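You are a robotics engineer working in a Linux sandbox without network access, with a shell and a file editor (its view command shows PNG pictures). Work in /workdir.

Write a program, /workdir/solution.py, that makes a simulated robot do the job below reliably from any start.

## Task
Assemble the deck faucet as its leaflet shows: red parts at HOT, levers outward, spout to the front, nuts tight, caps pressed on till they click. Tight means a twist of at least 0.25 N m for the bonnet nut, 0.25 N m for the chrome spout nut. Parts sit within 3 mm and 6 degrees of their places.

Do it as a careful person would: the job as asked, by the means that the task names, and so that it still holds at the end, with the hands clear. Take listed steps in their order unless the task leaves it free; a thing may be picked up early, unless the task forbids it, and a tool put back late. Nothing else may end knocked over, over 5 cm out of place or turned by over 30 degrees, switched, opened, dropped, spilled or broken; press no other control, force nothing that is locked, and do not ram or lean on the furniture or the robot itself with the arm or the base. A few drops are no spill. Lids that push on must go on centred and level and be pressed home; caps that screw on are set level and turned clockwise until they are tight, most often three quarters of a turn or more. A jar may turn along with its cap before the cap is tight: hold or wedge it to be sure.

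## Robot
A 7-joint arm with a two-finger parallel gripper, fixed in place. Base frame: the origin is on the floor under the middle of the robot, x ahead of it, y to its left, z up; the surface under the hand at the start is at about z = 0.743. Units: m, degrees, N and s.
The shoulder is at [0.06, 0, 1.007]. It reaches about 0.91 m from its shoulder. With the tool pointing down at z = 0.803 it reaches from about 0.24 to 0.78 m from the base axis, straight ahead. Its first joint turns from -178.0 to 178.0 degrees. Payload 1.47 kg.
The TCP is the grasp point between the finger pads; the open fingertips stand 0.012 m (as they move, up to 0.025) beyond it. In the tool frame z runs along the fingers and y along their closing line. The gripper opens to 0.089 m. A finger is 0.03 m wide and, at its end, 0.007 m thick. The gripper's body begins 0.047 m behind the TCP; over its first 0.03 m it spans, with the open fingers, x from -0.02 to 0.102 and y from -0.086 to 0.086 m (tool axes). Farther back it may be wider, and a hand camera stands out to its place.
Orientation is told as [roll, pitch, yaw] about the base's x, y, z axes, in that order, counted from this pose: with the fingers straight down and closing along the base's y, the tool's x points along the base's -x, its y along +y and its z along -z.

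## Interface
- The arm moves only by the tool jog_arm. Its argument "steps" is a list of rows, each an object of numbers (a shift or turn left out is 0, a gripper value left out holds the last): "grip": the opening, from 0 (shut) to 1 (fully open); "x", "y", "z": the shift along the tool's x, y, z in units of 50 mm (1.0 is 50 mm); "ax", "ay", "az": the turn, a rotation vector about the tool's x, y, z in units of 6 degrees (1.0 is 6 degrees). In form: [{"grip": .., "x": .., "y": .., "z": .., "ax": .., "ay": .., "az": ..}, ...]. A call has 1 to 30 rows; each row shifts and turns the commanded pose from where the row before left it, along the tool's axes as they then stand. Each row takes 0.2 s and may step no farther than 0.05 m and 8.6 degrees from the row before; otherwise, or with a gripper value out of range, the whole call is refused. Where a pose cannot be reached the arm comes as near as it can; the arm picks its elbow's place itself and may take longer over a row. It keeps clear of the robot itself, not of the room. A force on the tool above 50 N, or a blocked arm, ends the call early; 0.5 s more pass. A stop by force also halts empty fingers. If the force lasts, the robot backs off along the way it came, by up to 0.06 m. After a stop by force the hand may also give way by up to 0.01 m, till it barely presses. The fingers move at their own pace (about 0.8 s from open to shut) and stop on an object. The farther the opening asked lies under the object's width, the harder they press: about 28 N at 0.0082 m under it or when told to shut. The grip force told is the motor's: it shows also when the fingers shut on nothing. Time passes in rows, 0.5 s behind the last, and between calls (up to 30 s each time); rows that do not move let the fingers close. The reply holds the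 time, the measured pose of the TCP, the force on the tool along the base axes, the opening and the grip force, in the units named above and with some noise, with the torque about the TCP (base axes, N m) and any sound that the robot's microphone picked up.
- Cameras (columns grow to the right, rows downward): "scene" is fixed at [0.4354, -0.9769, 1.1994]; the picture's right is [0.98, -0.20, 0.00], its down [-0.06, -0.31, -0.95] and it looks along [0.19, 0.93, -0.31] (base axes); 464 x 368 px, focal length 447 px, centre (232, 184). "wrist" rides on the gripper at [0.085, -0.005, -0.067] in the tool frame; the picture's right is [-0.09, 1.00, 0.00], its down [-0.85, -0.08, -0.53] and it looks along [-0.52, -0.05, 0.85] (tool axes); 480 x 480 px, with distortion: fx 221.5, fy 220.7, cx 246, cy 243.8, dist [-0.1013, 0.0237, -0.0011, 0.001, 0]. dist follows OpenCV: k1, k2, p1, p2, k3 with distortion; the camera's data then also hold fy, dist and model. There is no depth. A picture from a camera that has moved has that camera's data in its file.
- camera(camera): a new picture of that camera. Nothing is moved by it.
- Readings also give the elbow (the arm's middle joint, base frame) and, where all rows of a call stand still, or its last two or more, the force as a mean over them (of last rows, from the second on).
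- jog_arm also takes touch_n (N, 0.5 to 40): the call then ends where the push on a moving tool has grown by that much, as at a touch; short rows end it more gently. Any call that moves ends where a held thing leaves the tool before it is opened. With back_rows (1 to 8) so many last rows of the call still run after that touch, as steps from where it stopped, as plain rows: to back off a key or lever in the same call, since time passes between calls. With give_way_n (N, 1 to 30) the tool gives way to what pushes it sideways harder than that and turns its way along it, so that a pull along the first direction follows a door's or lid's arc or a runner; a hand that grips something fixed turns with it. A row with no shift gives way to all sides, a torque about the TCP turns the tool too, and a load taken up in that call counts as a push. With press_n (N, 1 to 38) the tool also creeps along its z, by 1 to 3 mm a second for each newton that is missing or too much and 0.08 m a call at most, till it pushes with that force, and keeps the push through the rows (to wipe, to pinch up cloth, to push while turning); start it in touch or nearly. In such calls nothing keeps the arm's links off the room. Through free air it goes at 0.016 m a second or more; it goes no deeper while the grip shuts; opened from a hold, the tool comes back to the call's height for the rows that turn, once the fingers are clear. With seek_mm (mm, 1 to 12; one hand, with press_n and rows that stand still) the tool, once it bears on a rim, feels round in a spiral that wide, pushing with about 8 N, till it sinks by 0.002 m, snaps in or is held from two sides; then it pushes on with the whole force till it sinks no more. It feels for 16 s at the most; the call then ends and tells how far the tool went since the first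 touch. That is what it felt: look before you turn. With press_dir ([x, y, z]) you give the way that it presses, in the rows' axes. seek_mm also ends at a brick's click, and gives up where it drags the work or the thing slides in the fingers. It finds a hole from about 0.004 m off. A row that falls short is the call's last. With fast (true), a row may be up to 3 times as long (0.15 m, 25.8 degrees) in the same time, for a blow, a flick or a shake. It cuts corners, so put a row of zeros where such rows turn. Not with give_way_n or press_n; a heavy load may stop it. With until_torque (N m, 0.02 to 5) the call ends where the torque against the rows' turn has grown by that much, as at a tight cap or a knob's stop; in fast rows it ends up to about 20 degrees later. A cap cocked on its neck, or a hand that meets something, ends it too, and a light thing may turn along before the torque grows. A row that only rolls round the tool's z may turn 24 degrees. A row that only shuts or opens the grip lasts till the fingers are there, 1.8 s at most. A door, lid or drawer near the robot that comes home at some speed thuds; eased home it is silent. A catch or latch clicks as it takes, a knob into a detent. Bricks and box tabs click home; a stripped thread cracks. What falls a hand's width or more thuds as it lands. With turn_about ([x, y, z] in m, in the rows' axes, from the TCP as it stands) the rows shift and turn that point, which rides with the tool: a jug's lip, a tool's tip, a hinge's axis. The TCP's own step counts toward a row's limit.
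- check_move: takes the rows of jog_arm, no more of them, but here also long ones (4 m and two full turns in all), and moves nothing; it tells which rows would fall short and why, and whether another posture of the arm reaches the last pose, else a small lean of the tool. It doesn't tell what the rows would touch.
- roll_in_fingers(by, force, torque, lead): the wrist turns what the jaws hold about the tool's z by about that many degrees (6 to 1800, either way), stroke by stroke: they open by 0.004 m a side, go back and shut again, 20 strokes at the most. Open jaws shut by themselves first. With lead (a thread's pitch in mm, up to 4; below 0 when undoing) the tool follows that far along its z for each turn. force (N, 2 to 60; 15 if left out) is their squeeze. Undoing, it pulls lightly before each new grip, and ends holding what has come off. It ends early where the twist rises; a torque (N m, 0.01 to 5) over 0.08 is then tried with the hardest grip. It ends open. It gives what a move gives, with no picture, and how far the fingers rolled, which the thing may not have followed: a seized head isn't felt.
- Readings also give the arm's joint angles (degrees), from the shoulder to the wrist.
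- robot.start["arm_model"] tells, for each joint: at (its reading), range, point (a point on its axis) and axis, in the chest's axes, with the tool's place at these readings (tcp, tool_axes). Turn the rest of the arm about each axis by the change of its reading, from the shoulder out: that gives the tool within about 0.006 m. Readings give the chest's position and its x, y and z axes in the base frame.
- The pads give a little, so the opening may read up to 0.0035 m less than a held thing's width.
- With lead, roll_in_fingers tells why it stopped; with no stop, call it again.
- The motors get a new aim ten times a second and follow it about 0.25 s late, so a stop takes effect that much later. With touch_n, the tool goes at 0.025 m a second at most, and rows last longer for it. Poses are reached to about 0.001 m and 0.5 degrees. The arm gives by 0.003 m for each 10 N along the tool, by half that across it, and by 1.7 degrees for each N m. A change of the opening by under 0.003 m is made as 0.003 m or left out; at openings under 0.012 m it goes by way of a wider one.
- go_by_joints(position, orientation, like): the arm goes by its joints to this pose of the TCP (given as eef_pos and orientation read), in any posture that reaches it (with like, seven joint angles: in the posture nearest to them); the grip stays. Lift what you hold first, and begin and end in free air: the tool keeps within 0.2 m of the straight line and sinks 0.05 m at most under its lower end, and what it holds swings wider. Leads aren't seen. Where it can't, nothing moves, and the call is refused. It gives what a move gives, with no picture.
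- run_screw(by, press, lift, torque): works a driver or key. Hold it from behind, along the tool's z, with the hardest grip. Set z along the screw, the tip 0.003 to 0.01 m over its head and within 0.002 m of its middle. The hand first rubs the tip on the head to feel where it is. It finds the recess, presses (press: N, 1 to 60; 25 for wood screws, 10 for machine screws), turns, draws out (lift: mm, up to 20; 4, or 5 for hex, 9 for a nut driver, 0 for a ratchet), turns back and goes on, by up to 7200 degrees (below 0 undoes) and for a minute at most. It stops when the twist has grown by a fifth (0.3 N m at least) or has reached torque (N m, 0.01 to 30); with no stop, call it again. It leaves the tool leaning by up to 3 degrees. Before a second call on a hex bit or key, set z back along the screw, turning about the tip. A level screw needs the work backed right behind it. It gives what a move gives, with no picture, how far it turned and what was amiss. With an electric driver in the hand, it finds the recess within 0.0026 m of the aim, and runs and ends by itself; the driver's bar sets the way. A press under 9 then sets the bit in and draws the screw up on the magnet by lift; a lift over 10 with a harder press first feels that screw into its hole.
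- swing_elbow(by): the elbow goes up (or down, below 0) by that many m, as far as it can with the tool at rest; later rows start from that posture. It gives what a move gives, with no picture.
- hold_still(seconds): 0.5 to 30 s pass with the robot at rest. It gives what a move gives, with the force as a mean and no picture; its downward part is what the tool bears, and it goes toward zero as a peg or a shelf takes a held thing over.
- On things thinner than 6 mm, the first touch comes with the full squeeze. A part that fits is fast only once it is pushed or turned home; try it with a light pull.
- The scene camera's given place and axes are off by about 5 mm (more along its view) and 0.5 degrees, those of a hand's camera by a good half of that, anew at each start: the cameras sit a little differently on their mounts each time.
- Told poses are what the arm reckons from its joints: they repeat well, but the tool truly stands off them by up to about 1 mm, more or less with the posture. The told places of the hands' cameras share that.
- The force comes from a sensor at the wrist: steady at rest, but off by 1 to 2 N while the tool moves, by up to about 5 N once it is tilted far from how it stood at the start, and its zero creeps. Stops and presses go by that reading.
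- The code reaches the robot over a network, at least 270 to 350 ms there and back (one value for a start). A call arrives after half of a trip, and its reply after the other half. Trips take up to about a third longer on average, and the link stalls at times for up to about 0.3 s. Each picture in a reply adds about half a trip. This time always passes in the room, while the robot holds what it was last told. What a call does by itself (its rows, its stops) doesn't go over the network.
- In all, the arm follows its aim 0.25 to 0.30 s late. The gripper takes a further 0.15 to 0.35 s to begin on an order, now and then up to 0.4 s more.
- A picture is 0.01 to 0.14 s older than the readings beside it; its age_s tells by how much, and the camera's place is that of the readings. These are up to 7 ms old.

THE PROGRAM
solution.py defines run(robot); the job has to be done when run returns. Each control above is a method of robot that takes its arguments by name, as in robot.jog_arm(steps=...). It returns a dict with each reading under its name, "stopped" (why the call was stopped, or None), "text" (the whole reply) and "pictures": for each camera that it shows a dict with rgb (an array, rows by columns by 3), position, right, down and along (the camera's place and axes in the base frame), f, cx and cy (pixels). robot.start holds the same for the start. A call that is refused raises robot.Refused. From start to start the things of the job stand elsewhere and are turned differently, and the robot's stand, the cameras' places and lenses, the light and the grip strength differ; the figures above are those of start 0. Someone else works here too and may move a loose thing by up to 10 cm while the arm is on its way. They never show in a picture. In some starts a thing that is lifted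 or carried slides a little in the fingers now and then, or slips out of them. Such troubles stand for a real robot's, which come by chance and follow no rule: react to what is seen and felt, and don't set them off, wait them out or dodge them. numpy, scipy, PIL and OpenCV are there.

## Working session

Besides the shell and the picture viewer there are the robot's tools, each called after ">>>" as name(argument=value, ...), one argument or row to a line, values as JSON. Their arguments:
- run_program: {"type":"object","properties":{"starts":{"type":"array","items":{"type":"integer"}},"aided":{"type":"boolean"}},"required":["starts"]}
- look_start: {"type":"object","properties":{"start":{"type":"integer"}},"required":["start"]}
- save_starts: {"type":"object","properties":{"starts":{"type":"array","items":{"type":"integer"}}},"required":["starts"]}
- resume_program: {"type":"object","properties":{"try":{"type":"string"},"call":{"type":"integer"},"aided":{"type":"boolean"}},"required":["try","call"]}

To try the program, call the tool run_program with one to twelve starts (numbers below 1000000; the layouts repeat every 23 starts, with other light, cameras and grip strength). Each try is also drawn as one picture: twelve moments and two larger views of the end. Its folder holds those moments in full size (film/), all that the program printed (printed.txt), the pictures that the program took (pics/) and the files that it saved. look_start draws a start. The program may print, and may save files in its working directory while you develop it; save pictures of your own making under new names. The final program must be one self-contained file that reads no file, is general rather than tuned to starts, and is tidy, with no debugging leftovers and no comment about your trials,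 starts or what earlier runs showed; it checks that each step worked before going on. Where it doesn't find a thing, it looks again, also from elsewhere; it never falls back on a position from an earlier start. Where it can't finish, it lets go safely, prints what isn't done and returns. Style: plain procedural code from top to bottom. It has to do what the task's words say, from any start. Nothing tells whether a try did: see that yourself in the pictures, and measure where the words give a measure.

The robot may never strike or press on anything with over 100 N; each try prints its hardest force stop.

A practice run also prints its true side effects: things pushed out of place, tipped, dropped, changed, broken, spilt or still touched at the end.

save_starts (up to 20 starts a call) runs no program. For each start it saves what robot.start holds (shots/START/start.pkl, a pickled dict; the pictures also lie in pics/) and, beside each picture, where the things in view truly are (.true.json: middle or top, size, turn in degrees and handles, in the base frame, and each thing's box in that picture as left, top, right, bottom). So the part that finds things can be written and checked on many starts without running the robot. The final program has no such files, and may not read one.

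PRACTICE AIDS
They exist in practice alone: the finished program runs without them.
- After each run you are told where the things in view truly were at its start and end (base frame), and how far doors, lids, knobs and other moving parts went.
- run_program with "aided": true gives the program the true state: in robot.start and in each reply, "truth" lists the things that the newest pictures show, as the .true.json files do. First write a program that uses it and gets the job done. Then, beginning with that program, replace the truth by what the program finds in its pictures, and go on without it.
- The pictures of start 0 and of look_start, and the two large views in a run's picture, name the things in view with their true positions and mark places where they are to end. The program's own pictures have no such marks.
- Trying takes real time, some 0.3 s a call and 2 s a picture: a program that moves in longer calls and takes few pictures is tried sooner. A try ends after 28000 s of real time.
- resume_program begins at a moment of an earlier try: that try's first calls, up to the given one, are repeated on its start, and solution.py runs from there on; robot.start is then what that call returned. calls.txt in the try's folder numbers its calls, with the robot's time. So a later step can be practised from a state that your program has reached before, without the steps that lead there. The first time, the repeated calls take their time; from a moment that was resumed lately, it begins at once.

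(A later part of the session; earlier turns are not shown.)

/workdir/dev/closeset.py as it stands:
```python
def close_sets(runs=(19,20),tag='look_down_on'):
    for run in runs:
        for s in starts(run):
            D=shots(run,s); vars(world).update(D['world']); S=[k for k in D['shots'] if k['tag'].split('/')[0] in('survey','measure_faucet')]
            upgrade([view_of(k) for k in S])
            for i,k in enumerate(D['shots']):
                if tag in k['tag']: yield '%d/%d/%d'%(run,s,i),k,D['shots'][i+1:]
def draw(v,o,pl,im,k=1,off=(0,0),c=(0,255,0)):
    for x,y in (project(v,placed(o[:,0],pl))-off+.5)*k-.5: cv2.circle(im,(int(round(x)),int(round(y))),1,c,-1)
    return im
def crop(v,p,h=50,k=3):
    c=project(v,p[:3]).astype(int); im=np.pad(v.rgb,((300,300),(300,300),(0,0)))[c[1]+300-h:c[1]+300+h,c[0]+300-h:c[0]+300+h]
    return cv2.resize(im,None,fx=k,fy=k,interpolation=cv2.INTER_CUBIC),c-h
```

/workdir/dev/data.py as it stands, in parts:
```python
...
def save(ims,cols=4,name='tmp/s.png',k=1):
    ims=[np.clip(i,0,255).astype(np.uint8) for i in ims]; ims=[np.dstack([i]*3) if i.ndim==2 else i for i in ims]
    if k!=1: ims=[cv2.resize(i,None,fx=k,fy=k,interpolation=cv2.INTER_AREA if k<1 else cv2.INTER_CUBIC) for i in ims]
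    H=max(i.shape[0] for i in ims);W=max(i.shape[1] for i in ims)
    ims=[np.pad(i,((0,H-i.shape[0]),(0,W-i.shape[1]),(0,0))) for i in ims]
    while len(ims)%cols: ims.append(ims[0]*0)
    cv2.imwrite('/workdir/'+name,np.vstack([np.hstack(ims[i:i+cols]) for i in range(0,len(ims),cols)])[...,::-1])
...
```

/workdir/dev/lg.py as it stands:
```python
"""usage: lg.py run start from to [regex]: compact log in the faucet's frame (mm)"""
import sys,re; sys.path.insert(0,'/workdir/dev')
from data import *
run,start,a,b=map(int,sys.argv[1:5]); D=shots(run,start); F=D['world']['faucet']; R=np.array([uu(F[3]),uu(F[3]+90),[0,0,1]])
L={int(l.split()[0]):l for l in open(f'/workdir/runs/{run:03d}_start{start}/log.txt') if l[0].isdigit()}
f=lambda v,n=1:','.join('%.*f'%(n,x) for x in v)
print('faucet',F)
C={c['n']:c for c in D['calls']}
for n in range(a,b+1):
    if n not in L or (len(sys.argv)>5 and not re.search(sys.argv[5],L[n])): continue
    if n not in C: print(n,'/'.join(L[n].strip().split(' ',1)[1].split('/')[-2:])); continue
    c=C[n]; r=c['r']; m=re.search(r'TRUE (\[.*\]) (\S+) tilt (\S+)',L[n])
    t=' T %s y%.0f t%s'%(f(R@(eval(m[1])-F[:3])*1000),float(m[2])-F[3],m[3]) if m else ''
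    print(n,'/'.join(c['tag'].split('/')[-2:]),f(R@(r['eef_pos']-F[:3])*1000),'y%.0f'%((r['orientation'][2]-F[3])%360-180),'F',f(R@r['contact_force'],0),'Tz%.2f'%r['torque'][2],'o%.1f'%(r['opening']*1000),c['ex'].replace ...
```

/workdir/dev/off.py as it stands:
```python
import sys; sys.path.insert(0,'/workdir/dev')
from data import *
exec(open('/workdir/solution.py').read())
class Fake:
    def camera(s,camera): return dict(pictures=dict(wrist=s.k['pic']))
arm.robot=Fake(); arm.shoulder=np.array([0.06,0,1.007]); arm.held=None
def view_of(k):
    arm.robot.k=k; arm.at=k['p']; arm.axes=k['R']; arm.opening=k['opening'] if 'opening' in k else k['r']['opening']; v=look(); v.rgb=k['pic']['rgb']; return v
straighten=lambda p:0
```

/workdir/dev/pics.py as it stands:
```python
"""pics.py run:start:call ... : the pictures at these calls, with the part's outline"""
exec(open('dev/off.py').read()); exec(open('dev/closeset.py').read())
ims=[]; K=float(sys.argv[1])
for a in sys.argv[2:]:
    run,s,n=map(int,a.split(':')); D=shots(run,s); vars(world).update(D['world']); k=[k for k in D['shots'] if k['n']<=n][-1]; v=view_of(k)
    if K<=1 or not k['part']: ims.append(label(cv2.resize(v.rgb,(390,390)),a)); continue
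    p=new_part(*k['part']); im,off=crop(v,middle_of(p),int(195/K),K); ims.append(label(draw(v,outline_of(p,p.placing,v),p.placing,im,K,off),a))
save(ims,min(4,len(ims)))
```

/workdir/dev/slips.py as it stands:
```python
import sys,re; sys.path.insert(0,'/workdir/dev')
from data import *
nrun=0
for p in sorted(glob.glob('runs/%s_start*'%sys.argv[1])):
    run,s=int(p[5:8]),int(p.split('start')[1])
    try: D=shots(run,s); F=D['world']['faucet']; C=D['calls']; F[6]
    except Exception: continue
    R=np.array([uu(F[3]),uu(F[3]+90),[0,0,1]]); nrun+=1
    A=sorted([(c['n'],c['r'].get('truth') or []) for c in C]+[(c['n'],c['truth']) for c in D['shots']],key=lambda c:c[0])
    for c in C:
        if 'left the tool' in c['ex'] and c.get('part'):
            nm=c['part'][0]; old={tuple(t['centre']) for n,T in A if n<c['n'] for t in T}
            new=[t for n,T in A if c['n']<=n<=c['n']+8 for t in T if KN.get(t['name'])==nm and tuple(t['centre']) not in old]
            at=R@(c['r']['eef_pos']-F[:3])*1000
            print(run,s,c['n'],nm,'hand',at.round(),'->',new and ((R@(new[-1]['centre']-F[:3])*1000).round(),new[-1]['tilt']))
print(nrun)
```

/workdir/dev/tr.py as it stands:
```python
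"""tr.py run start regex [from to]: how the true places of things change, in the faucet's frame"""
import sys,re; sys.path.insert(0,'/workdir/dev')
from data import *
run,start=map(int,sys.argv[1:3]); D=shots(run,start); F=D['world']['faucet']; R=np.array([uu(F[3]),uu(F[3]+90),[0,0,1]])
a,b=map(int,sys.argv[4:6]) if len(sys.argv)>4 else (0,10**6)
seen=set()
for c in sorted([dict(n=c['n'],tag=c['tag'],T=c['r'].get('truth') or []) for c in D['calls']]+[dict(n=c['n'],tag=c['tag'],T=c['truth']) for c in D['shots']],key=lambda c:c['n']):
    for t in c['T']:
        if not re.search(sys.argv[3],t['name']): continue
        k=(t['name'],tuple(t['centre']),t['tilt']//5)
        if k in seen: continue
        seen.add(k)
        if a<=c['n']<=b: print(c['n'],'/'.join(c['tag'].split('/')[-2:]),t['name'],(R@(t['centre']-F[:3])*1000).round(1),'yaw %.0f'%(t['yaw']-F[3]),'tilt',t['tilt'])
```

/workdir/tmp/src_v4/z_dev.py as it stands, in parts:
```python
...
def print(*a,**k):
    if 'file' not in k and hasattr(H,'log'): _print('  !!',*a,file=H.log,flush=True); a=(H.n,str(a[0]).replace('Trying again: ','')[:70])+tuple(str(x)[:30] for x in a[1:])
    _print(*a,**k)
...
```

>>> run_program(
  starts=[42,51,52,53,54,55,56,57,58,59,60,63],
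  aided=true,
)

```text
start 42: the program ran to its end; ended at 1313 s after 552 calls; force stops 0; side effects: none; picture: runs/031_start42/film.png
truly, at the start (base frame, m): rubber valve seat middle [0.578, 0.119, 0.749], turned -106.0 degrees; red valve cartridge middle [0.724, 0.248, 0.769], turned -89.0 degrees; chrome valve cover middle [0.754, 0.139, 0.758], turned -92.0 degrees; faucet lever middle [0.66, 0.341, 0.749], turned -28.0 degrees; white bearing ring middle [0.477, 0.07, 0.745], turned -135.0 degrees; rubber valve seat middle [0.514, -0.297, 0.749], turned -101.0 degrees; blue valve cartridge middle [0.671, -0.252, 0.769], turned -127.0 degrees; chrome valve cover middle [0.834, -0.308, 0.758], turned -115.0 degrees; faucet lever middle [0.586, -0.426, 0.749], turned 27.0 degrees; white bearing ring middle [0.501, -0.23, 0.745], turned -95.0 degrees; swing spout middle [0.538, -0.063, 0.778], turned -5.0 degrees; bonnet nut middle [0.65, 0.123, 0.749], turned -85.0 degrees; red index button middle [0.434, -0.308, 0.747], turned -119.0 degrees; bonnet nut middle [0.623, -0.364, 0.749], turned -72.0 degrees; blue index button middle [0.462, 0.176, 0.747], turned -97.0 degrees; chrome spout nut middle [0.844, 0.186, 0.747], turned -111.0 degrees
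truly, at the end (base frame, m): chrome valve cover middle [0.665, 0.04, 0.835], turned -107.0 degrees; faucet lever middle [0.666, 0.067, 0.862], turned 90.0 degrees; white bearing ring middle [0.665, -0.067, 0.875], turned -147.0 degrees; chrome valve cover middle [0.665, -0.174, 0.835], turned -16.0 degrees; faucet lever middle [0.663, -0.201, 0.862], turned -91.0 degrees; white bearing ring middle [0.664, -0.067, 0.831], turned -73.0 degrees; swing spout middle [0.595, -0.066, 0.859], turned -91.0 degrees; red index button middle [0.665, 0.04, 0.877], turned -78.0 degrees; blue index button middle [0.663, -0.173, 0.877], turned -122.0 degrees; chrome spout nut middle [0.664, -0.067, 0.885], turned 172.0 degrees; black dome cap middle [0.664, -0.067, 0.901], turned -100.0 degrees; faucet leaflet middle [0.9, -0.048, 0.864], turned -92.0 degrees
311 the cover slipped out of the fingers.

start 51: the program ran to its end; ended at 411 s after 170 calls; force stops 0; side effects: none; picture: runs/031_start51/film.png
truly, at the start (base frame, m): rubber valve seat middle [0.501, 0.026, 0.748], turned -92.0 degrees; red valve cartridge middle [0.625, -0.367, 0.767], turned -74.0 degrees; chrome valve cover middle [0.734, 0.037, 0.756], turned -97.0 degrees; faucet lever middle [0.782, 0.216, 0.748], turned -10.0 degrees; white bearing ring middle [0.58, -0.031, 0.744], turned -92.0 degrees; rubber valve seat middle [0.572, -0.3, 0.748], turned -119.0 degrees; blue valve cartridge middle [0.65, 0.118, 0.767], turned -126.0 degrees; chrome valve cover middle [0.672, -0.46, 0.756], turned -141.0 degrees; faucet lever middle [0.619, -0.626, 0.748], turned 17.0 degrees; white bearing ring middle [0.467, -0.254, 0.744], turned -76.0 degrees; swing spout middle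 [0.521, -0.162, 0.775], turned -16.0 degrees; bonnet nut middle [0.678, 0.018, 0.747], turned -114.0 degrees; red index button middle [0.481, -0.406, 0.746], turned -74.0 degrees; bonnet nut middle [0.586, -0.421, 0.747], turned -83.0 degrees; blue index button middle [0.47, 0.081, 0.746], turned -138.0 degrees; chrome spout nut middle [0.755, 0.162, 0.746], turned -83.0 degrees
truly, at the end (base frame, m): rubber valve seat middle [0.501, 0.026, 0.748], turned -92.0 degrees; red valve cartridge middle [0.527, -0.275, 0.75], turned 104.0 degrees; chrome valve cover middle [0.734, 0.037, 0.756], turned -97.0 degrees; faucet lever middle [0.782, 0.216, 0.748], turned -10.0 degrees; white bearing ring middle [0.58, -0.031, 0.744], turned -92.0 degrees; rubber valve seat middle [0.403, -0.335, 0.748], turned -132.0 degrees; blue valve cartridge middle [0.65, 0.118, 0.767], turned -126.0 degrees; chrome valve cover middle [0.672, -0.46, 0.756], turned -141.0 degrees; faucet lever middle [0.619, -0.626, 0.748], turned 17.0 degrees; white bearing ring middle [0.467, -0.254, 0.744], turned -76.0 degrees; swing spout middle [0.521, -0.162, 0.775], turned -16.0 degrees; bonnet nut middle [0.577, 0.062, 0.747], turned -109.0 degrees; red index button middle [0.481, -0.406, 0.746], turned -74.0 degrees; bonnet nut middle [0.586, -0.421, 0.747], turned -83.0 degrees; blue index button middle [0.47, 0.081, 0.746], turned -138.0 degrees; chrome spout nut middle [0.755, 0.162, 0.746], turned -83.0 degrees
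106 the red cartridge slipped out of the fingers.
131 the fingers met something over the red cartridge.
138 the fingers met something over the red cartridge.
145 the fingers met something over the red cartridge.
152 the fingers met something over the red cartridge.
159 the fingers met something over the red cartridge.
166 the fingers met something over the red cartridge.
166 Stopped: it failed too often. Not done: seat at HOT, seat at COLD, red

start 52: the program ran to its end; ended at 331 s after 138 calls; force stops 0; side effects: none; picture: runs/031_start52/film.png
truly, at the start (base frame, m): rubber valve seat middle [0.516, 0.264, 0.741], turned -83.0 degrees; red valve cartridge middle [0.567, 0.37, 0.76], turned -61.0 degrees; chrome valve cover middle [0.676, 0.269, 0.749], turned -62.0 degrees; faucet lever middle [0.53, 0.417, 0.741], turned 6.0 degrees; white bearing ring middle [0.595, 0.123, 0.737], turned -76.0 degrees; rubber valve seat middle [0.621, -0.214, 0.741], turned -64.0 degrees; blue valve cartridge middle [0.705, -0.155, 0.76], turned -108.0 degrees; chrome valve cover middle [0.878, -0.163, 0.749], turned -84.0 degrees; faucet lever middle [0.767, -0.33, 0.741], turned -10.0 degrees; white bearing ring middle [0.591, -0.099, 0.737], turned -60.0 degrees; swing spout middle [0.549, 0.048, 0.769], turned 13.0 degrees; bonnet nut middle [0.595, 0.295, 0.741], turned -87.0 degrees; red index button middle [0.484, -0.136, 0.739], turned -92.0 degrees; bonnet nut middle [0.73, -0.215, 0.741], turned -91.0 degrees; blue index button middle [0.43, 0.248, 0.739], turned -117.0 degrees; chrome spout nut middle [0.653, 0.389, 0.739], turned -69.0 degrees
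truly, at the end (base frame, m): rubber valve seat middle [0.516, 0.264, 0.741], turned -83.0 degrees; red valve cartridge middle [0.567, 0.37, 0.76], turned -61.0 degrees; chrome valve cover middle [0.676, 0.269, 0.749], turned -62.0 degrees; faucet lever middle [0.53, 0.417, 0.741], turned 6.0 degrees; white bearing ring middle [0.613, 0.147, 0.737], turned -74.0 degrees; rubber valve seat middle [0.621, -0.214, 0.741], turned -64.0 degrees; blue valve cartridge middle [0.705, -0.155, 0.76], turned -108.0 degrees; chrome valve cover middle [0.878, -0.163, 0.749], turned -84.0 degrees; faucet lever middle [0.767, -0.33, 0.741], turned -10.0 degrees; white bearing ring middle [0.591, -0.099, 0.737], turned -60.0 degrees; swing spout middle [0.549, 0.048, 0.769], turned 13.0 degrees; bonnet nut middle [0.595, 0.295, 0.741], turned -87.0 degrees; red index button middle [0.484, -0.136, 0.739], turned -92.0 degrees; bonnet nut middle [0.73, -0.215, 0.741], turned -91.0 degrees; blue index button middle [0.43, 0.248, 0.739], turned -117.0 degrees; chrome spout nut middle [0.653, 0.389, 0.739], turned -69.0 degrees
77 the fingers met something over the ring.
80 the hand cannot get at the ring.
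83 the ring is not where it was.
134 Stopped: the ring was not found. Not done: seat at HOT, seat at COLD, red

start 53: the program ran to its end; ended at 1113 s after 471 calls; force stops 0; side effects: none; picture: runs/031_start53/film.png
truly, at the start (base frame, m): rubber valve seat middle [0.536, 0.174, 0.744], turned -94.0 degrees; red valve cartridge middle [0.682, -0.201, 0.763], turned -55.0 degrees; chrome valve cover middle [0.689, 0.192, 0.752], turned -111.0 degrees; faucet lever middle [0.624, 0.363, 0.744], turned -20.0 degrees; white bearing ring middle [0.479, 0.111, 0.74], turned -120.0 degrees; rubber valve seat middle [0.714, -0.256, 0.744], turned -98.0 degrees; blue valve cartridge middle [0.613, 0.161, 0.763], turned -140.0 degrees; chrome valve cover middle [0.754, -0.293, 0.752], turned -65.0 degrees; faucet lever middle [0.638, -0.441, 0.744], turned 12.0 degrees; white bearing ring middle [0.498, -0.16, 0.74], turned -45.0 degrees; swing spout middle [0.533, -0.038, 0.771], turned 6.0 degrees; bonnet nut middle [0.578, 0.199, 0.744], turned -53.0 degrees; red index button middle [0.582, 0.272, 0.742], turned -64.0 degrees; bonnet nut middle [0.669, -0.269, 0.744], turned -69.0 degrees; blue index button middle [0.648, -0.335, 0.742], turned -64.0 degrees; chrome spout nut middle [0.808, 0.235, 0.742], turned -97.0 degrees
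truly, at the end (base frame, m): chrome valve cover middle [0.642, 0.074, 0.828], turned -121.0 degrees; faucet lever middle [0.639, 0.099, 0.853], turned 96.0 degrees; white bearing ring middle [0.653, -0.027, 0.865], turned -133.0 degrees; chrome valve cover middle [0.664, -0.127, 0.828], turned -36.0 degrees; faucet lever middle [0.666, -0.152, 0.853], turned -84.0 degrees; white bearing ring middle [0.653, -0.027, 0.824], turned -47.0 degrees; swing spout middle [0.588, -0.032, 0.851], turned -85.0 degrees; red index button middle [0.642, 0.073, 0.868], turned -85.0 degrees; blue index button middle [0.664, -0.126, 0.868], turned -29.0 degrees; chrome spout nut middle [0.653, -0.027, 0.875], turned 106.0 degrees; black dome cap middle [0.653, -0.027, 0.89], turned 5.0 degrees

start 54: the program ran to its end; ended at 1153 s after 488 calls; force stops 0; side effects: none; picture: runs/031_start54/film.png
truly, at the start (base frame, m): rubber valve seat middle [0.533, 0.05, 0.745], turned -101.0 degrees; red valve cartridge middle [0.726, 0.127, 0.764], turned -76.0 degrees; chrome valve cover middle [0.758, -0.049, 0.753], turned -73.0 degrees; faucet lever middle [0.659, 0.186, 0.745], turned 8.0 degrees; white bearing ring middle [0.523, -0.027, 0.741], turned -86.0 degrees; rubber valve seat middle [0.651, 0.042, 0.745], turned -99.0 degrees; blue valve cartridge middle [0.664, -0.402, 0.764], turned -131.0 degrees; chrome valve cover middle [0.649, -0.526, 0.753], turned -89.0 degrees; faucet lever middle [0.537, -0.529, 0.745], turned -27.0 degrees; white bearing ring middle [0.54, -0.319, 0.741], turned -95.0 degrees; swing spout middle [0.526, -0.182, 0.772], turned -11.0 degrees; bonnet nut middle [0.609, -0.385, 0.744], turned -125.0 degrees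; red index button middle [0.597, 0.011, 0.743], turned -63.0 degrees; bonnet nut middle [0.468, -0.423, 0.744], turned -127.0 degrees; blue index button middle [0.583, -0.48, 0.743], turned -127.0 degrees; chrome spout nut middle [0.869, 0.013, 0.743], turned -150.0 degrees
truly, at the end (base frame, m): chrome valve cover middle [0.663, -0.108, 0.829], turned -78.0 degrees; faucet lever middle [0.667, -0.083, 0.854], turned 79.0 degrees; white bearing ring middle [0.644, -0.207, 0.866], turned -93.0 degrees; chrome valve cover middle [0.626, -0.306, 0.829], turned -58.0 degrees; faucet lever middle [0.621, -0.33, 0.854], turned -100.0 degrees; white bearing ring middle [0.644, -0.207, 0.825], turned 87.0 degrees; swing spout middle [0.58, -0.194, 0.852], turned -101.0 degrees; red index button middle [0.662, -0.108, 0.869], turned -75.0 degrees; blue index button middle [0.625, -0.305, 0.869], turned -96.0 degrees; chrome spout nut middle [0.643, -0.206, 0.876], turned 149.0 degrees; black dome cap middle [0.643, -0.206, 0.891], turned -71.0 degrees; faucet leaflet middle [0.841, -0.341, 0.873], turned -101.0 degrees

start 55: the program ran to its end; ended at 1204 s after 516 calls; force stops 0; side effects: none; picture: runs/031_start55/film.png
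truly, at the start (base frame, m): rubber valve seat middle [0.577, -0.027, 0.757], turned -153.0 degrees; red valve cartridge middle [0.626, 0.132, 0.776], turned -71.0 degrees; chrome valve cover middle [0.671, -0.029, 0.765], turned -109.0 degrees; faucet lever middle [0.829, 0.119, 0.757], turned -35.0 degrees; white bearing ring middle [0.437, -0.129, 0.753], turned -80.0 degrees; rubber valve seat middle [0.57, -0.371, 0.757], turned -125.0 degrees; blue valve cartridge middle [0.544, -0.439, 0.776], turned -139.0 degrees; chrome valve cover middle [0.679, -0.539, 0.765], turned -135.0 degrees; faucet lever middle [0.456, -0.562, 0.757], turned -9.0 degrees; white bearing ring middle [0.381, -0.314, 0.753], turned -133.0 degrees; swing spout middle [0.489, -0.204, 0.782], turned -19.0 degrees; bonnet nut middle [0.449, 0.018, 0.757], turned -112.0 degrees; red index button middle [0.429, -0.435, 0.756], turned -94.0 degrees; bonnet nut middle [0.503, -0.515, 0.757], turned -112.0 degrees; blue index button middle [0.679, 0.035, 0.756], turned -72.0 degrees; chrome spout nut middle [0.776, 0.066, 0.755], turned -109.0 degrees
truly, at the end (base frame, m): chrome valve cover middle [0.637, -0.109, 0.841], turned -119.0 degrees; faucet lever middle [0.644, -0.084, 0.866], turned 76.0 degrees; white bearing ring middle [0.615, -0.206, 0.837], turned -74.0 degrees; chrome valve cover middle [0.594, -0.303, 0.841], turned -104.0 degrees; faucet lever middle [0.588, -0.328, 0.866], turned -103.0 degrees; white bearing ring middle [0.616, -0.206, 0.878], turned -104.0 degrees; swing spout middle [0.553, -0.191, 0.864], turned -104.0 degrees; red index button middle [0.637, -0.109, 0.88], turned -59.0 degrees; blue index button middle [0.594, -0.303, 0.88], turned -87.0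 degrees; chrome spout nut middle [0.615, -0.206, 0.887], turned -143.0 degrees; black dome cap middle [0.615, -0.206, 0.902], turned -35.0 degrees; faucet leaflet middle [0.855, -0.272, 0.89], turned -103.0 degrees

start 56: the program ran to its end; ended at 1208 s after 514 calls; force stops 0; side effects: none; picture: runs/031_start56/film.png
truly, at the start (base frame, m): rubber valve seat middle [0.661, 0.217, 0.747], turned -112.0 degrees; red valve cartridge middle [0.614, -0.265, 0.767], turned -92.0 degrees; chrome valve cover middle [0.631, 0.108, 0.755], turned -106.0 degrees; faucet lever middle [0.552, 0.289, 0.747], turned 27.0 degrees; white bearing ring middle [0.482, 0.069, 0.743], turned -91.0 degrees; rubber valve seat middle [0.562, -0.298, 0.747], turned -80.0 degrees; blue valve cartridge middle [0.684, 0.262, 0.767], turned -115.0 degrees; chrome valve cover middle [0.741, -0.347, 0.755], turned -87.0 degrees; faucet lever middle [0.779, -0.433, 0.747], turned 9.0 degrees; white bearing ring middle [0.526, -0.267, 0.743], turned -66.0 degrees; swing spout middle [0.532, -0.07, 0.776], turned 2.0 degrees; bonnet nut middle [0.601, 0.196, 0.746], turned -59.0 degrees; red index button middle [0.582, -0.41, 0.745], turned -108.0 degrees; bonnet nut middle [0.651, -0.405, 0.746], turned -101.0 degrees; blue index button middle [0.533, 0.234, 0.745], turned -128.0 degrees; chrome spout nut middle [0.779, 0.254, 0.745], turned -87.0 degrees
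truly, at the end (base frame, m): chrome valve cover middle [0.649, 0.04, 0.833], turned -113.0 degrees; faucet lever middle [0.648, 0.068, 0.86], turned 91.0 degrees; white bearing ring middle [0.652, -0.068, 0.829], turned -97.0 degrees; chrome valve cover middle [0.658, -0.175, 0.833], turned -56.0 degrees; faucet lever middle [0.657, -0.202, 0.86], turned -89.0 degrees; white bearing ring middle [0.653, -0.067, 0.873], turned -39.0 degrees; swing spout middle [0.583, -0.069, 0.858], turned -89.0 degrees; red index button middle [0.648, 0.041, 0.876], turned -69.0 degrees; blue index button middle [0.656, -0.175, 0.876], turned -153.0 degrees; chrome spout nut middle [0.652, -0.067, 0.884], turned 159.0 degrees; black dome cap middle [0.652, -0.067, 0.9], turned -64.0 degrees; faucet leaflet middle [0.887, -0.061, 0.882], turned -91.0 degrees

start 57: the program ran to its end; ended at 1158 s after 502 calls; force stops 0; side effects: none; picture: runs/031_start57/film.png
truly, at the start (base frame, m): rubber valve seat middle [0.457, 0.034, 0.745], turned -96.0 degrees; red valve cartridge middle [0.654, -0.341, 0.764], turned -75.0 degrees; chrome valve cover middle [0.749, 0.131, 0.753], turned -83.0 degrees; faucet lever middle [0.685, 0.271, 0.745], turned -1.0 degrees; white bearing ring middle [0.519, -0.012, 0.741], turned -102.0 degrees; rubber valve seat middle [0.588, -0.366, 0.745], turned -89.0 degrees; blue valve cartridge middle [0.637, 0.221, 0.764], turned -180.0 degrees; chrome valve cover middle [0.771, -0.421, 0.753], turned -121.0 degrees; faucet lever middle [0.596, -0.504, 0.745], turned -14.0 degrees; white bearing ring middle [0.562, 0.057, 0.741], turned -103.0 degrees; swing spout middle [0.559, -0.119, 0.773], turned -3.0 degrees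; bonnet nut middle [0.68, 0.109, 0.745], turned -102.0 degrees; red index button middle [0.487, -0.335, 0.744], turned -121.0 degrees; bonnet nut middle [0.659, -0.412, 0.745], turned -90.0 degrees; blue index button middle [0.481, -0.216, 0.744], turned -105.0 degrees; chrome spout nut middle [0.779, 0.202, 0.743], turned -83.0 degrees
truly, at the end (base frame, m): chrome valve cover middle [0.684, -0.025, 0.829], turned -99.0 degrees; faucet lever middle [0.684, 0.002, 0.855], turned 87.0 degrees; white bearing ring middle [0.678, -0.126, 0.825], turned -94.0 degrees; chrome valve cover middle [0.674, -0.227, 0.829], turned -92.0 degrees; faucet lever middle [0.673, -0.254, 0.855], turned -93.0 degrees; white bearing ring middle [0.679, -0.126, 0.867], turned -115.0 degrees; swing spout middle [0.612, -0.122, 0.853], turned -94.0 degrees; red index button middle [0.683, -0.024, 0.87], turned -82.0 degrees; blue index button middle [0.674, -0.228, 0.87], turned -79.0 degrees; chrome spout nut middle [0.678, -0.126, 0.877], turned 16.0 degrees; black dome cap middle [0.678, -0.126, 0.892], turned -49.0 degrees; faucet leaflet middle [0.91, -0.13, 0.87], turned -93.0 degrees

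start 58: the program ran to its end; ended at 371 s after 152 calls; force stops 0; side effects: none; picture: runs/031_start58/film.png
truly, at the start (base frame, m): rubber valve seat middle [0.551, -0.112, 0.758], turned -127.0 degrees; red valve cartridge middle [0.441, -0.556, 0.778], turned -112.0 degrees; chrome valve cover middle [0.645, -0.173, 0.767], turned -151.0 degrees; faucet lever middle [0.796, -0.136, 0.758], turned -54.0 degrees; white bearing ring middle [0.554, -0.212, 0.754], turned -159.0 degrees; rubber valve seat middle [0.397, -0.529, 0.758], turned -88.0 degrees; blue valve cartridge middle [0.719, -0.118, 0.778], turned -168.0 degrees; chrome valve cover middle [0.412, -0.748, 0.767], turned -103.0 degrees; faucet lever middle [0.246, -0.681, 0.758], turned -4.0 degrees; white bearing ring middle [0.327, -0.302, 0.754], turned -168.0 degrees; swing spout middle [0.431, -0.34, 0.787], turned -31.0 degrees; bonnet nut middle [0.671, -0.3, 0.758], turned -117.0 degrees; red index button middle [0.307, -0.588, 0.756], turned -110.0 degrees; bonnet nut middle [0.368, -0.654, 0.758], turned -96.0 degrees; blue index button middle [0.51, -0.178, 0.756], turned -136.0 degrees; chrome spout nut middle [0.808, -0.3, 0.756], turned -114.0 degrees
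truly, at the end (base frame, m): rubber valve seat middle [0.551, -0.112, 0.758], turned -127.0 degrees; red valve cartridge middle [0.397, -0.512, 0.76], turned -132.0 degrees; chrome valve cover middle [0.645, -0.173, 0.767], turned -151.0 degrees; faucet lever middle [0.796, -0.136, 0.758], turned -54.0 degrees; white bearing ring middle [0.554, -0.212, 0.754], turned -159.0 degrees; rubber valve seat middle [0.363, -0.495, 0.758], turned -89.0 degrees; blue valve cartridge middle [0.719, -0.118, 0.778], turned -168.0 degrees; chrome valve cover middle [0.412, -0.748, 0.767], turned -103.0 degrees; faucet lever middle [0.246, -0.681, 0.758], turned -4.0 degrees; white bearing ring middle [0.327, -0.302, 0.754], turned -168.0 degrees; swing spout middle [0.431, -0.34, 0.787], turned -31.0 degrees; bonnet nut middle [0.671, -0.3, 0.758], turned -117.0 degrees; red index button middle [0.307, -0.588, 0.756], turned -110.0 degrees; bonnet nut middle [0.368, -0.654, 0.758], turned -96.0 degrees; blue index button middle [0.51, -0.178, 0.756], turned -136.0 degrees; chrome spout nut middle [0.808, -0.3, 0.756], turned -114.0 degrees
112 the red cartridge slipped out of the fingers.
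133 the hand cannot get at the red cartridge.
136 the hand cannot get at the red cartridge.
139 the hand cannot get at the red cartridge.
142 the hand cannot get at the red cartridge.
145 the hand cannot get at the red cartridge.
148 the hand cannot get at the red cartridge.
148 Stopped: it failed too often. Not done: seat at HOT, seat at COLD, red

start 59: the program ran to its end; ended at 1218 s after 492 calls; force stops 0; side effects: none; picture: runs/031_start59/film.png
truly, at the start (base frame, m): rubber valve seat middle [0.543, -0.271, 0.746], turned -73.0 degrees; red valve cartridge middle [0.583, -0.357, 0.766], turned -83.0 degrees; chrome valve cover middle [0.719, -0.001, 0.755], turned -82.0 degrees; faucet lever middle [0.597, 0.248, 0.746], turned -4.0 degrees; white bearing ring middle [0.423, -0.1, 0.742], turned -107.0 degrees; rubber valve seat middle [0.638, 0.036, 0.746], turned -87.0 degrees; blue valve cartridge middle [0.507, 0.127, 0.766], turned -88.0 degrees; chrome valve cover middle [0.735, -0.46, 0.755], turned -112.0 degrees; faucet lever middle [0.54, -0.501, 0.746], turned 10.0 degrees; white bearing ring middle [0.466, -0.326, 0.742], turned -88.0 degrees; swing spout middle [0.504, -0.136, 0.775], turned -3.0 degrees; bonnet nut middle [0.368, -0.274, 0.746], turned -94.0 degrees; red index button middle [0.412, -0.351, 0.745], turned -66.0 degrees; bonnet nut middle [0.602, -0.444, 0.746], turned -93.0 degrees; blue index button middle [0.641, 0.164, 0.745], turned -69.0 degrees; chrome spout nut middle [0.801, 0.114, 0.744], turned -97.0 degrees
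truly, at the end (base frame, m): chrome valve cover middle [0.629, -0.039, 0.831], turned -122.0 degrees; faucet lever middle [0.63, -0.012, 0.858], turned 87.0 degrees; white bearing ring middle [0.623, -0.144, 0.827], turned -92.0 degrees; chrome valve cover middle [0.619, -0.249, 0.831], turned -81.0 degrees; faucet lever middle [0.617, -0.276, 0.858], turned -93.0 degrees; white bearing ring middle [0.624, -0.144, 0.871], turned -55.0 degrees; swing spout middle [0.556, -0.139, 0.856], turned -94.0 degrees; red index button middle [0.628, -0.039, 0.873], turned -26.0 degrees; blue index button middle [0.619, -0.249, 0.873], turned -89.0 degrees; chrome spout nut middle [0.623, -0.144, 0.881], turned 29.0 degrees; black dome cap middle [0.623, -0.144, 0.896], turned -102.0 degrees; faucet leaflet middle [0.855, -0.194, 0.877], turned -92.0 degrees

start 60: the program ran to its end; ended at 1286 s after 556 calls; force stops 0; side effects: none; picture: runs/031_start60/film.png
truly, at the start (base frame, m): rubber valve seat middle [0.496, -0.211, 0.754], turned -151.0 degrees; red valve cartridge middle [0.604, -0.265, 0.771], turned -85.0 degrees; chrome valve cover middle [0.681, -0.301, 0.761], turned -131.0 degrees; faucet lever middle [0.697, -0.12, 0.754], turned -35.0 degrees; white bearing ring middle [0.504, -0.298, 0.75], turned -145.0 degrees; rubber valve seat middle [0.325, -0.667, 0.754], turned -110.0 degrees; blue valve cartridge middle [0.392, -0.617, 0.771], turned -136.0 degrees; chrome valve cover middle [0.388, -0.749, 0.761], turned -153.0 degrees; faucet lever middle [0.27, -0.807, 0.754], turned -42.0 degrees; white bearing ring middle [0.288, -0.499, 0.75], turned -154.0 degrees; swing spout middle [0.4, -0.403, 0.779], turned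 -36.0 degrees; bonnet nut middle [0.631, -0.404, 0.753], turned -94.0 degrees; red index button middle [0.255, -0.634, 0.752], turned -96.0 degrees; bonnet nut middle [0.227, -0.593, 0.753], turned -115.0 degrees; blue index button middle [0.53, -0.224, 0.752], turned -89.0 degrees; chrome spout nut middle [0.636, -0.186, 0.752], turned -117.0 degrees
truly, at the end (base frame, m): chrome valve cover middle [0.552, -0.399, 0.835], turned -141.0 degrees; faucet lever middle [0.565, -0.378, 0.859], turned 55.0 degrees; white bearing ring middle [0.496, -0.474, 0.831], turned -175.0 degrees; chrome valve cover middle [0.441, -0.552, 0.835], turned -118.0 degrees; faucet lever middle [0.427, -0.571, 0.859], turned -126.0 degrees; white bearing ring middle [0.496, -0.475, 0.87], turned -127.0 degrees; swing spout middle [0.447, -0.439, 0.857], turned -127.0 degrees; red index button middle [0.551, -0.398, 0.873], turned -60.0 degrees; blue index button middle [0.441, -0.551, 0.873], turned -103.0 degrees; chrome spout nut middle [0.496, -0.475, 0.88], turned 120.0 degrees; black dome cap middle [0.496, -0.475, 0.893], turned -87.0 degrees
326 the lever slipped out of the fingers.

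start 63: the program ran to its end; ended at 1213 s after 520 calls; force stops 0; side effects: none; picture: runs/031_start63/film.png
truly, at the start (base frame, m): rubber valve seat middle [0.57, 0.146, 0.742], turned -100.0 degrees; red valve cartridge middle [0.671, 0.288, 0.762], turned -47.0 degrees; chrome valve cover middle [0.719, 0.174, 0.751], turned -94.0 degrees; faucet lever middle [0.598, 0.374, 0.742], turned 32.0 degrees; white bearing ring middle [0.545, -0.225, 0.738], turned -71.0 degrees; rubber valve seat middle [0.448, -0.205, 0.742], turned -31.0 degrees; chrome valve cover middle [0.854, -0.268, 0.751], turned -90.0 degrees; faucet lever middle [0.658, -0.393, 0.742], turned -5.0 degrees; white bearing ring middle [0.588, -0.167, 0.738], turned -85.0 degrees; swing spout middle [0.552, -0.033, 0.771], turned 3.0 degrees; bonnet nut middle [0.659, 0.161, 0.742], turned -78.0 degrees; red index button middle [0.688, -0.318, 0.74], turned -70.0 degrees; bonnet nut middle [0.681, -0.249, 0.742], turned -91.0 degrees; blue index button middle [0.547, 0.326, 0.74], turned -127.0 degrees; chrome spout nut middle [0.73, 0.297, 0.74], turned -82.0 degrees; black dome cap middle [0.516, 0.098, 0.742], turned -121.0 degrees
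truly, at the end (base frame, m): chrome valve cover middle [0.667, 0.078, 0.828], turned -119.0 degrees; faucet lever middle [0.666, 0.106, 0.855], turned 93.0 degrees; white bearing ring middle [0.673, -0.029, 0.868], turned -44.0 degrees; chrome valve cover middle [0.678, -0.137, 0.828], turned -70.0 degrees; faucet lever middle [0.678, -0.164, 0.855], turned -88.0 degrees; white bearing ring middle [0.672, -0.029, 0.824], turned 49.0 degrees; swing spout middle [0.603, -0.032, 0.853], turned -88.0 degrees; red index button middle [0.667, 0.078, 0.871], turned -40.0 degrees; blue index button middle [0.678, -0.136, 0.871], turned -157.0 degrees; chrome spout nut middle [0.672, -0.029, 0.879], turned 119.0 degrees; black dome cap middle [0.672, -0.029, 0.895], turned -82.0 degrees; faucet leaflet middle [0.891, 0.041, 0.872], turned -88.0 degrees
279 the cover is not where it was.
```

```bash
cd /workdir; python dev/end.py 31; python dev/slips.py 031
```

```text
31 42 17 sea-0 sea-0 car+0 car+0 nut-0 nut-0 cov+0 cov+0 lev+0 lev+0 but-0 but-0 rin+0 rin+1 spo+0 nut+0 cap+1
31 51 0 
31 52 0 
31 53 17 sea+0 sea+0 car+1 car+1 nut-0 nut-0 cov+1 cov+1 lev+0 lev+0 but+1 but+1 rin+1 rin+1 spo+1 nut+1 cap+1
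31 54 17 sea-0 sea-0 car-1 car+0 nut-1 nut-1 cov+1 cov+1 lev+0 lev+0 but+1 but+1 rin+1 rin+1 spo+1 nut+1 cap+1
31 55 17 sea+0 sea+0 car+0 car+0 nut+0 nut+0 cov+1 cov+1 lev+1 lev+1 but+1 but+1 rin+1 rin+2 spo+2 nut+1 cap+1
31 56 17 sea-1 sea-1 car-0 car-0 nut-1 nut-1 cov-0o3 cov-0 lev-1 lev-1 but-0 but-0 rin+0 rin+0 spo+0 nut+0 cap+1
31 57 17 sea-1 sea-1 car-1 car-1 nut-1 nut-1 cov-1 cov-1 lev-1 lev-1 but-0 but-0 rin-1 rin-0 spo+0 nut-0 cap-0
31 58 0 
31 59 17 sea-0 sea-0 car+0 car+0 nut-0 nut-0 cov-0 cov-0 lev+0 lev+0 but+0 but+0 rin+0 rin+1 spo+1 nut+1 cap+1
31 60 17 sea+0 sea+0 car+0 car+0 nut+0 nut+0 cov+0 cov+0 lev+0 lev+0 but+1 but+1 rin-0 rin+1 spo+1 nut+1 cap+1
31 63 17 sea+0 sea+0 car+1 car+1 nut+1 nut+1 cov+1 cov+1 lev+1 lev+1 but+1 but+1 rin+1 rin+1 spo+1 nut+2 cap+2
31 42 306 cover hand [  -7. -121.  151.] -> (array([ -30., -188.,  -44.]), 180)
31 51 106 red cartridge hand [ -81. -166.   72.] -> (array([-109., -108.,  -49.]), 106)
31 58 112 red cartridge hand [   0. -178.   34.] -> (array([ -60., -162.,  -51.]), 106)
31 60 326 lever hand [-38. 335.   5.] -> (array([-27., 355., -54.]), 175)
12
```

```bash
cd /workdir && python dev/tr.py 31 60 'faucet lever' 320 400 | tail -12; python dev/lg.py 31 52 72 83;  python dev/lg.py 31 51 126 138; grep -n 'guess ring' runs/031_start52/log.txt | cut -c1-200 | head; python dev/pics.py 2 31:51:127 31:58:133 31:52:73 31:52:80 31:52:83 31:51:129 31:52:75
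```

```text
367 set_on/move faucet lever [ -1.6 118.4  81.4] yaw 91 tilt 174
368 lower_onto/feel_towards faucet lever [ -1.  117.6  66.4] yaw 91 tilt 174
369 set_on/lower_onto faucet lever [ -0.2 118.1  66.4] yaw 91 tilt 174
371 set_on/lower_onto faucet lever [  0.1 119.5  58.4] yaw 91 tilt 174
373 set_on/lower_onto faucet lever [  0.1 119.5  58.4] yaw 90 tilt 175
374 lower_onto/feel_towards faucet lever [  0.1 119.5  57.4] yaw 90 tilt 175
375 set_on/lower_onto faucet lever [ -0.7 119.   52.4] yaw 91 tilt 178
386 take/move faucet lever [-230.8 -288.6  -26.6] yaw -12 tilt 1
387 set_on/travel faucet lever [   0.2 -118.3   87.4] yaw -88 tilt 0
388 set_on/move faucet lever [   0.2 -118.3   82.4] yaw -88 tilt 0
389 lower_onto/feel_towards faucet lever [   0.2 -118.3   53.4] yaw -88 tilt 0
390 let_go/set_grip faucet lever [   0.2 -118.3   52.4] yaw -90 tilt 3
faucet [ 0.6663  0.0724  0.7932 12.5458  0.      0.      1.0123]
72 look_from/travel -128.2,68.1,56.4 y0 F -0,-0,0 Tz-0.01 o48.1  T -58.6,64.9,-56.2 y-89 t0
73 look_down_on/look_from picture 33
74 take/travel -66.4,65.0,-15.4 y0 F -0,0,0 Tz0.00 o48.1  T -35.8,84.4,-56.2 y-87 t0
75 take/confirm picture 34
76 take/move -66.3,64.8,-22.7 y0 F -0,0,0 Tz0.00 o48.1  T -35.8,84.4,-56.2 y-87 t0
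77 take/feel_towards -65.6,65.0,-29.4 y0 F -1,-0,1 Tz0.01 o48.1 row 5: touch T -35.8,84.4,-56.2 y-87 t0
78 back_off -66.6,64.7,170.3 y0 F -0,0,0 Tz-0.01 o48.1 
79 look_from/travel -129.0,67.5,56.6 y0 F -0,0,0 Tz-0.01 o48.1  T -35.8,84.4,-56.2 y-87 t0
80 look_down_on/look_from picture 35
81 back_off -128.7,67.7,56.8 y0 F -0,0,0 Tz-0.01 o48.1 
82 look_from/travel -105.3,84.8,56.7 y2 F -0,0,0 Tz-0.01 o48.1  T -35.8,84.4,-56.2 y-87 t0
83 look_down_on/look_from picture 36
faucet [ 0.6491 -0.1829  0.799  -7.7344  0.      0.      1.0078]
126 look_from/travel -180.6,-59.2,47.7 y-31 F -0,-0,-0 Tz0.00 o38.4  T -108.6,-107.7,-49.0 y112 t106
127 look_down_on/look_from picture 49
128 take/travel -97.1,-114.2,3.3 y-31 F -0,0,0 Tz0.02 o38.4  T -108.6,-107.7,-49.0 y112 t106
129 take/confirm picture 50
130 take/move -97.5,-114.2,-4.3 y-31 F -0,-0,0 Tz0.01 o38.4  T -108.6,-107.7,-49.0 y112 t106
131 take/feel_towards -97.9,-113.7,-22.7 y-31 F -0,0,1 Tz0.03 o38.4 row 8: touch T -108.6,-107.7,-49.0 y112 t106
132 back_off -97.5,-113.9,169.2 y-31 F -0,0,-0 Tz0.01 o38.4 
133 look_from/travel -180.8,-60.2,47.4 y-31 F -0,0,0 Tz0.01 o38.4  T -108.6,-107.7,-49.0 y112 t106
134 look_down_on/look_from picture 51
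135 take/travel -97.8,-114.4,3.5 y-31 F -0,0,0 Tz0.01 o38.4  T -108.6,-107.7,-49.0 y112 t106
136 take/confirm picture 52
137 take/move -97.6,-114.5,-3.6 y-31 F -0,0,-0 Tz0.01 o38.4  T -108.6,-107.7,-49.0 y112 t106
138 take/feel_towards -97.5,-114.5,-22.5 y-31 F -1,0,1 Tz0.02 o38.4 row 9: touch T -108.6,-107.7,-49.0 y112 t106
52:  guess ring 0.90 [ 0.591 -0.098] -> ring r0 m1.93 l0.90 q0.86 e57 [-0. -1.] | spout nut r0 m1.36 l0.73 q0.53 e24 [-0. -1.]
73:  guess ring 0.83 [0.594 0.122] -> ring r0 m1.88 l0.88 q0.81 e39 [1. 0.] | spout nut r0 m1.21 l0.71 q0.49 e15 [ 1. -0.]
91:  guess ring 0.88 [0.595 0.122] -> ring r0 m1.88 l0.88 q0.80 e38 [0. 0.] | spout nut r0 m1.21 l0.72 q0.46 e13 [0. 0.]
100:  guess ring 0.88 [0.595 0.123] -> ring r0 m1.45 l0.60 q0.50 e19 [18. 24.]
105:  guess ring 0.60 [0.613 0.147] -> ring r0 m0.83 l0.53 q0.40 e10 [0. 0.]
126:  guess ring 0.55 [ 0.909 -0.06 ] -> 
```

View /workdir/tmp/s.png

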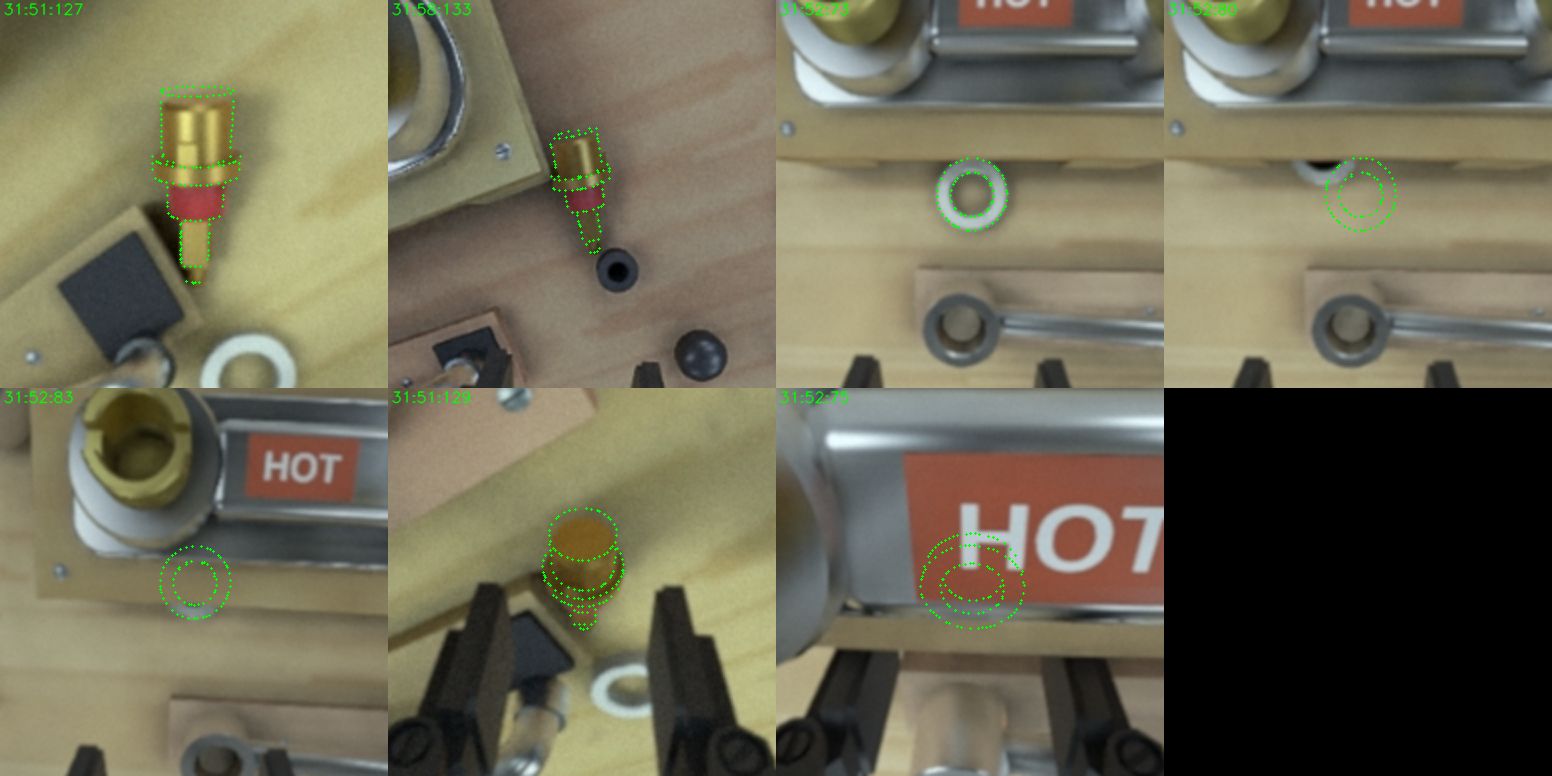

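```bash
cd /workdir && python dev/lg.py 30 45 86 92; python dev/lg.py 31 58 107 113; python dev/lg.py 31 51 102 107; grep -h '^9[01] ' runs/030_start45/log.txt | cut -c1-130;  grep -h '^11[12] ' runs/031_start58/log.txt | cut -c1-130; cat > tmp/v.py <<'E'
import sys; sys.path.insert(0,'/workdir/dev')
from data import *
ims=[]
for p in ('031_start52','031_start58','030_start48','031_start60'):
    f=sorted(glob.glob(f'runs/{p}/film/*'))[0]; im=cv2.imread(f)[...,::-1]; print(f,im.shape); h,w=im.shape[:2]
    ims.append(cv2.resize(im[h//4:3*h//4,w//4:3*w//4],None,fx=3,fy=3,interpolation=cv2.INTER_CUBIC))
save(ims,2)
E
python tmp/v.py
```

```text
faucet [ 0.6503 -0.1463  0.7973 -5.61    0.      0.      0.9922]
86 take/travel 1.0,-170.7,30.2 y-90 F 0,0,-0 Tz-0.03 o29.2  T 0.7,-163.5,-34.3 y-93 t0
87 take/confirm picture 36
88 take/move 0.7,-171.5,22.1 y-90 F 0,0,-0 Tz-0.02 o29.6  T 0.7,-163.5,-34.3 y-93 t0
89 take/feel_towards 0.7,-170.6,-2.7 y-89 F 0,-0,-0 Tz-0.02 o29.6  T 0.7,-163.5,-34.3 y-93 t0
90 close_on/set_grip 0.7,-170.7,-2.5 y-89 F 0,0,-0 Tz-0.02 o8.8  T 0.6,-162.5,-34.3 y-89 t1
91 take/move 0.9,-178.9,29.9 y-89 F 1,-0,-1 Tz-0.02 o0.0 row 2: the held thing left the tool T -19.8,-230.8,-50.3 y18 t105
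92 back_off 0.6,-178.7,169.1 y-89 F 0,-0,-0 Tz-0.03 o0.0 
faucet [  0.5325  -0.4044   0.8107 -31.282    0.       0.       1.0592]
107 take/travel 0.2,-176.8,33.0 y-84 F 0,-0,0 Tz0.00 o29.2  T 0.5,-177.0,-32.7 y-81 t0
108 take/confirm picture 40
109 take/move 0.9,-176.9,25.1 y-84 F 0,-0,0 Tz0.01 o29.2  T 0.5,-177.0,-32.7 y-81 t0
110 take/feel_towards -0.1,-177.0,-0.7 y-84 F 0,-0,0 Tz0.00 o29.2  T 0.5,-177.0,-32.7 y-81 t0
111 close_on/set_grip -0.0,-177.1,-0.5 y-84 F 0,-0,0 Tz0.00 o9.7  T 0.5,-177.0,-32.7 y-85 t1
112 take/move 0.3,-177.5,34.3 y-85 F 0,-0,0 Tz0.00 o0.0 row 2: the held thing left the tool T -60.4,-167.3,-49.7 y-101 t105
113 back_off -0.0,-177.3,170.2 y-85 F 0,-0,0 Tz0.00 o0.0 
faucet [ 0.6491 -0.1829  0.799  -7.7344  0.      0.      1.0078]
102 take/move 0.3,-186.3,22.6 y-65 F -0,0,-0 Tz0.01 o29.7  T 0.9,-185.7,-32.0 y-66 t0
103 take/feel_towards 0.7,-186.1,-1.6 y-65 F 0,0,-0 Tz0.02 o29.7  T 0.9,-185.7,-32.0 y-66 t0
104 close_on/set_grip 0.7,-186.2,-1.5 y-64 F -0,0,0 Tz0.01 o9.2  T 0.9,-185.7,-32.0 y-63 t0
105 take/move 1.1,-186.3,31.4 y-64 F -0,0,-1 Tz0.01 o9.2  T 0.7,-184.7,1.0 y-63 t0
106 set_aside/travel -81.3,-165.6,71.6 y-66 F -0,0,0 Tz0.01 o0.0 row 7: the held thing left the tool T -108.6,-107.7,-49.0 y112 t106
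107 back_off -81.3,-165.6,71.4 y-66 F -0,-0,-0 Tz0.01 o0.0 
90 229.8 bring_within_reach/take/close_on/set_grip red cartridge [0.6343, -0.3162, 0.7948] [0.1, -0.1, 85.0] F [0.5, 0.2, -0.3] Tz
91 231.3 bring_within_reach/take/move red cartridge [0.6337, -0.3244, 0.8272] [-0.2, 0.1, 84.9] F [0.5, -0.4, -1.0] Tz -0.02 o 0.0
111 284.9 bring_within_reach/take/close_on/set_grip red cartridge [0.4405, -0.5558, 0.8102] [0.0, 0.0, 64.7] F [0.2, -0.4, 0.3] Tz
112 286.5 bring_within_reach/take/move red cartridge [0.4406, -0.5563, 0.845] [-0.1, 0.0, 64.2] F [0.3, -0.4, 0.4] Tz 0.0 o 0.0 st
runs/031_start52/film/00_0s.png (400, 640, 3)
runs/031_start58/film/00_0s.png (400, 640, 3)
runs/030_start48/film/00_0s.png (400, 640, 3)
runs/031_start60/film/00_0s.png (400, 640, 3)
```

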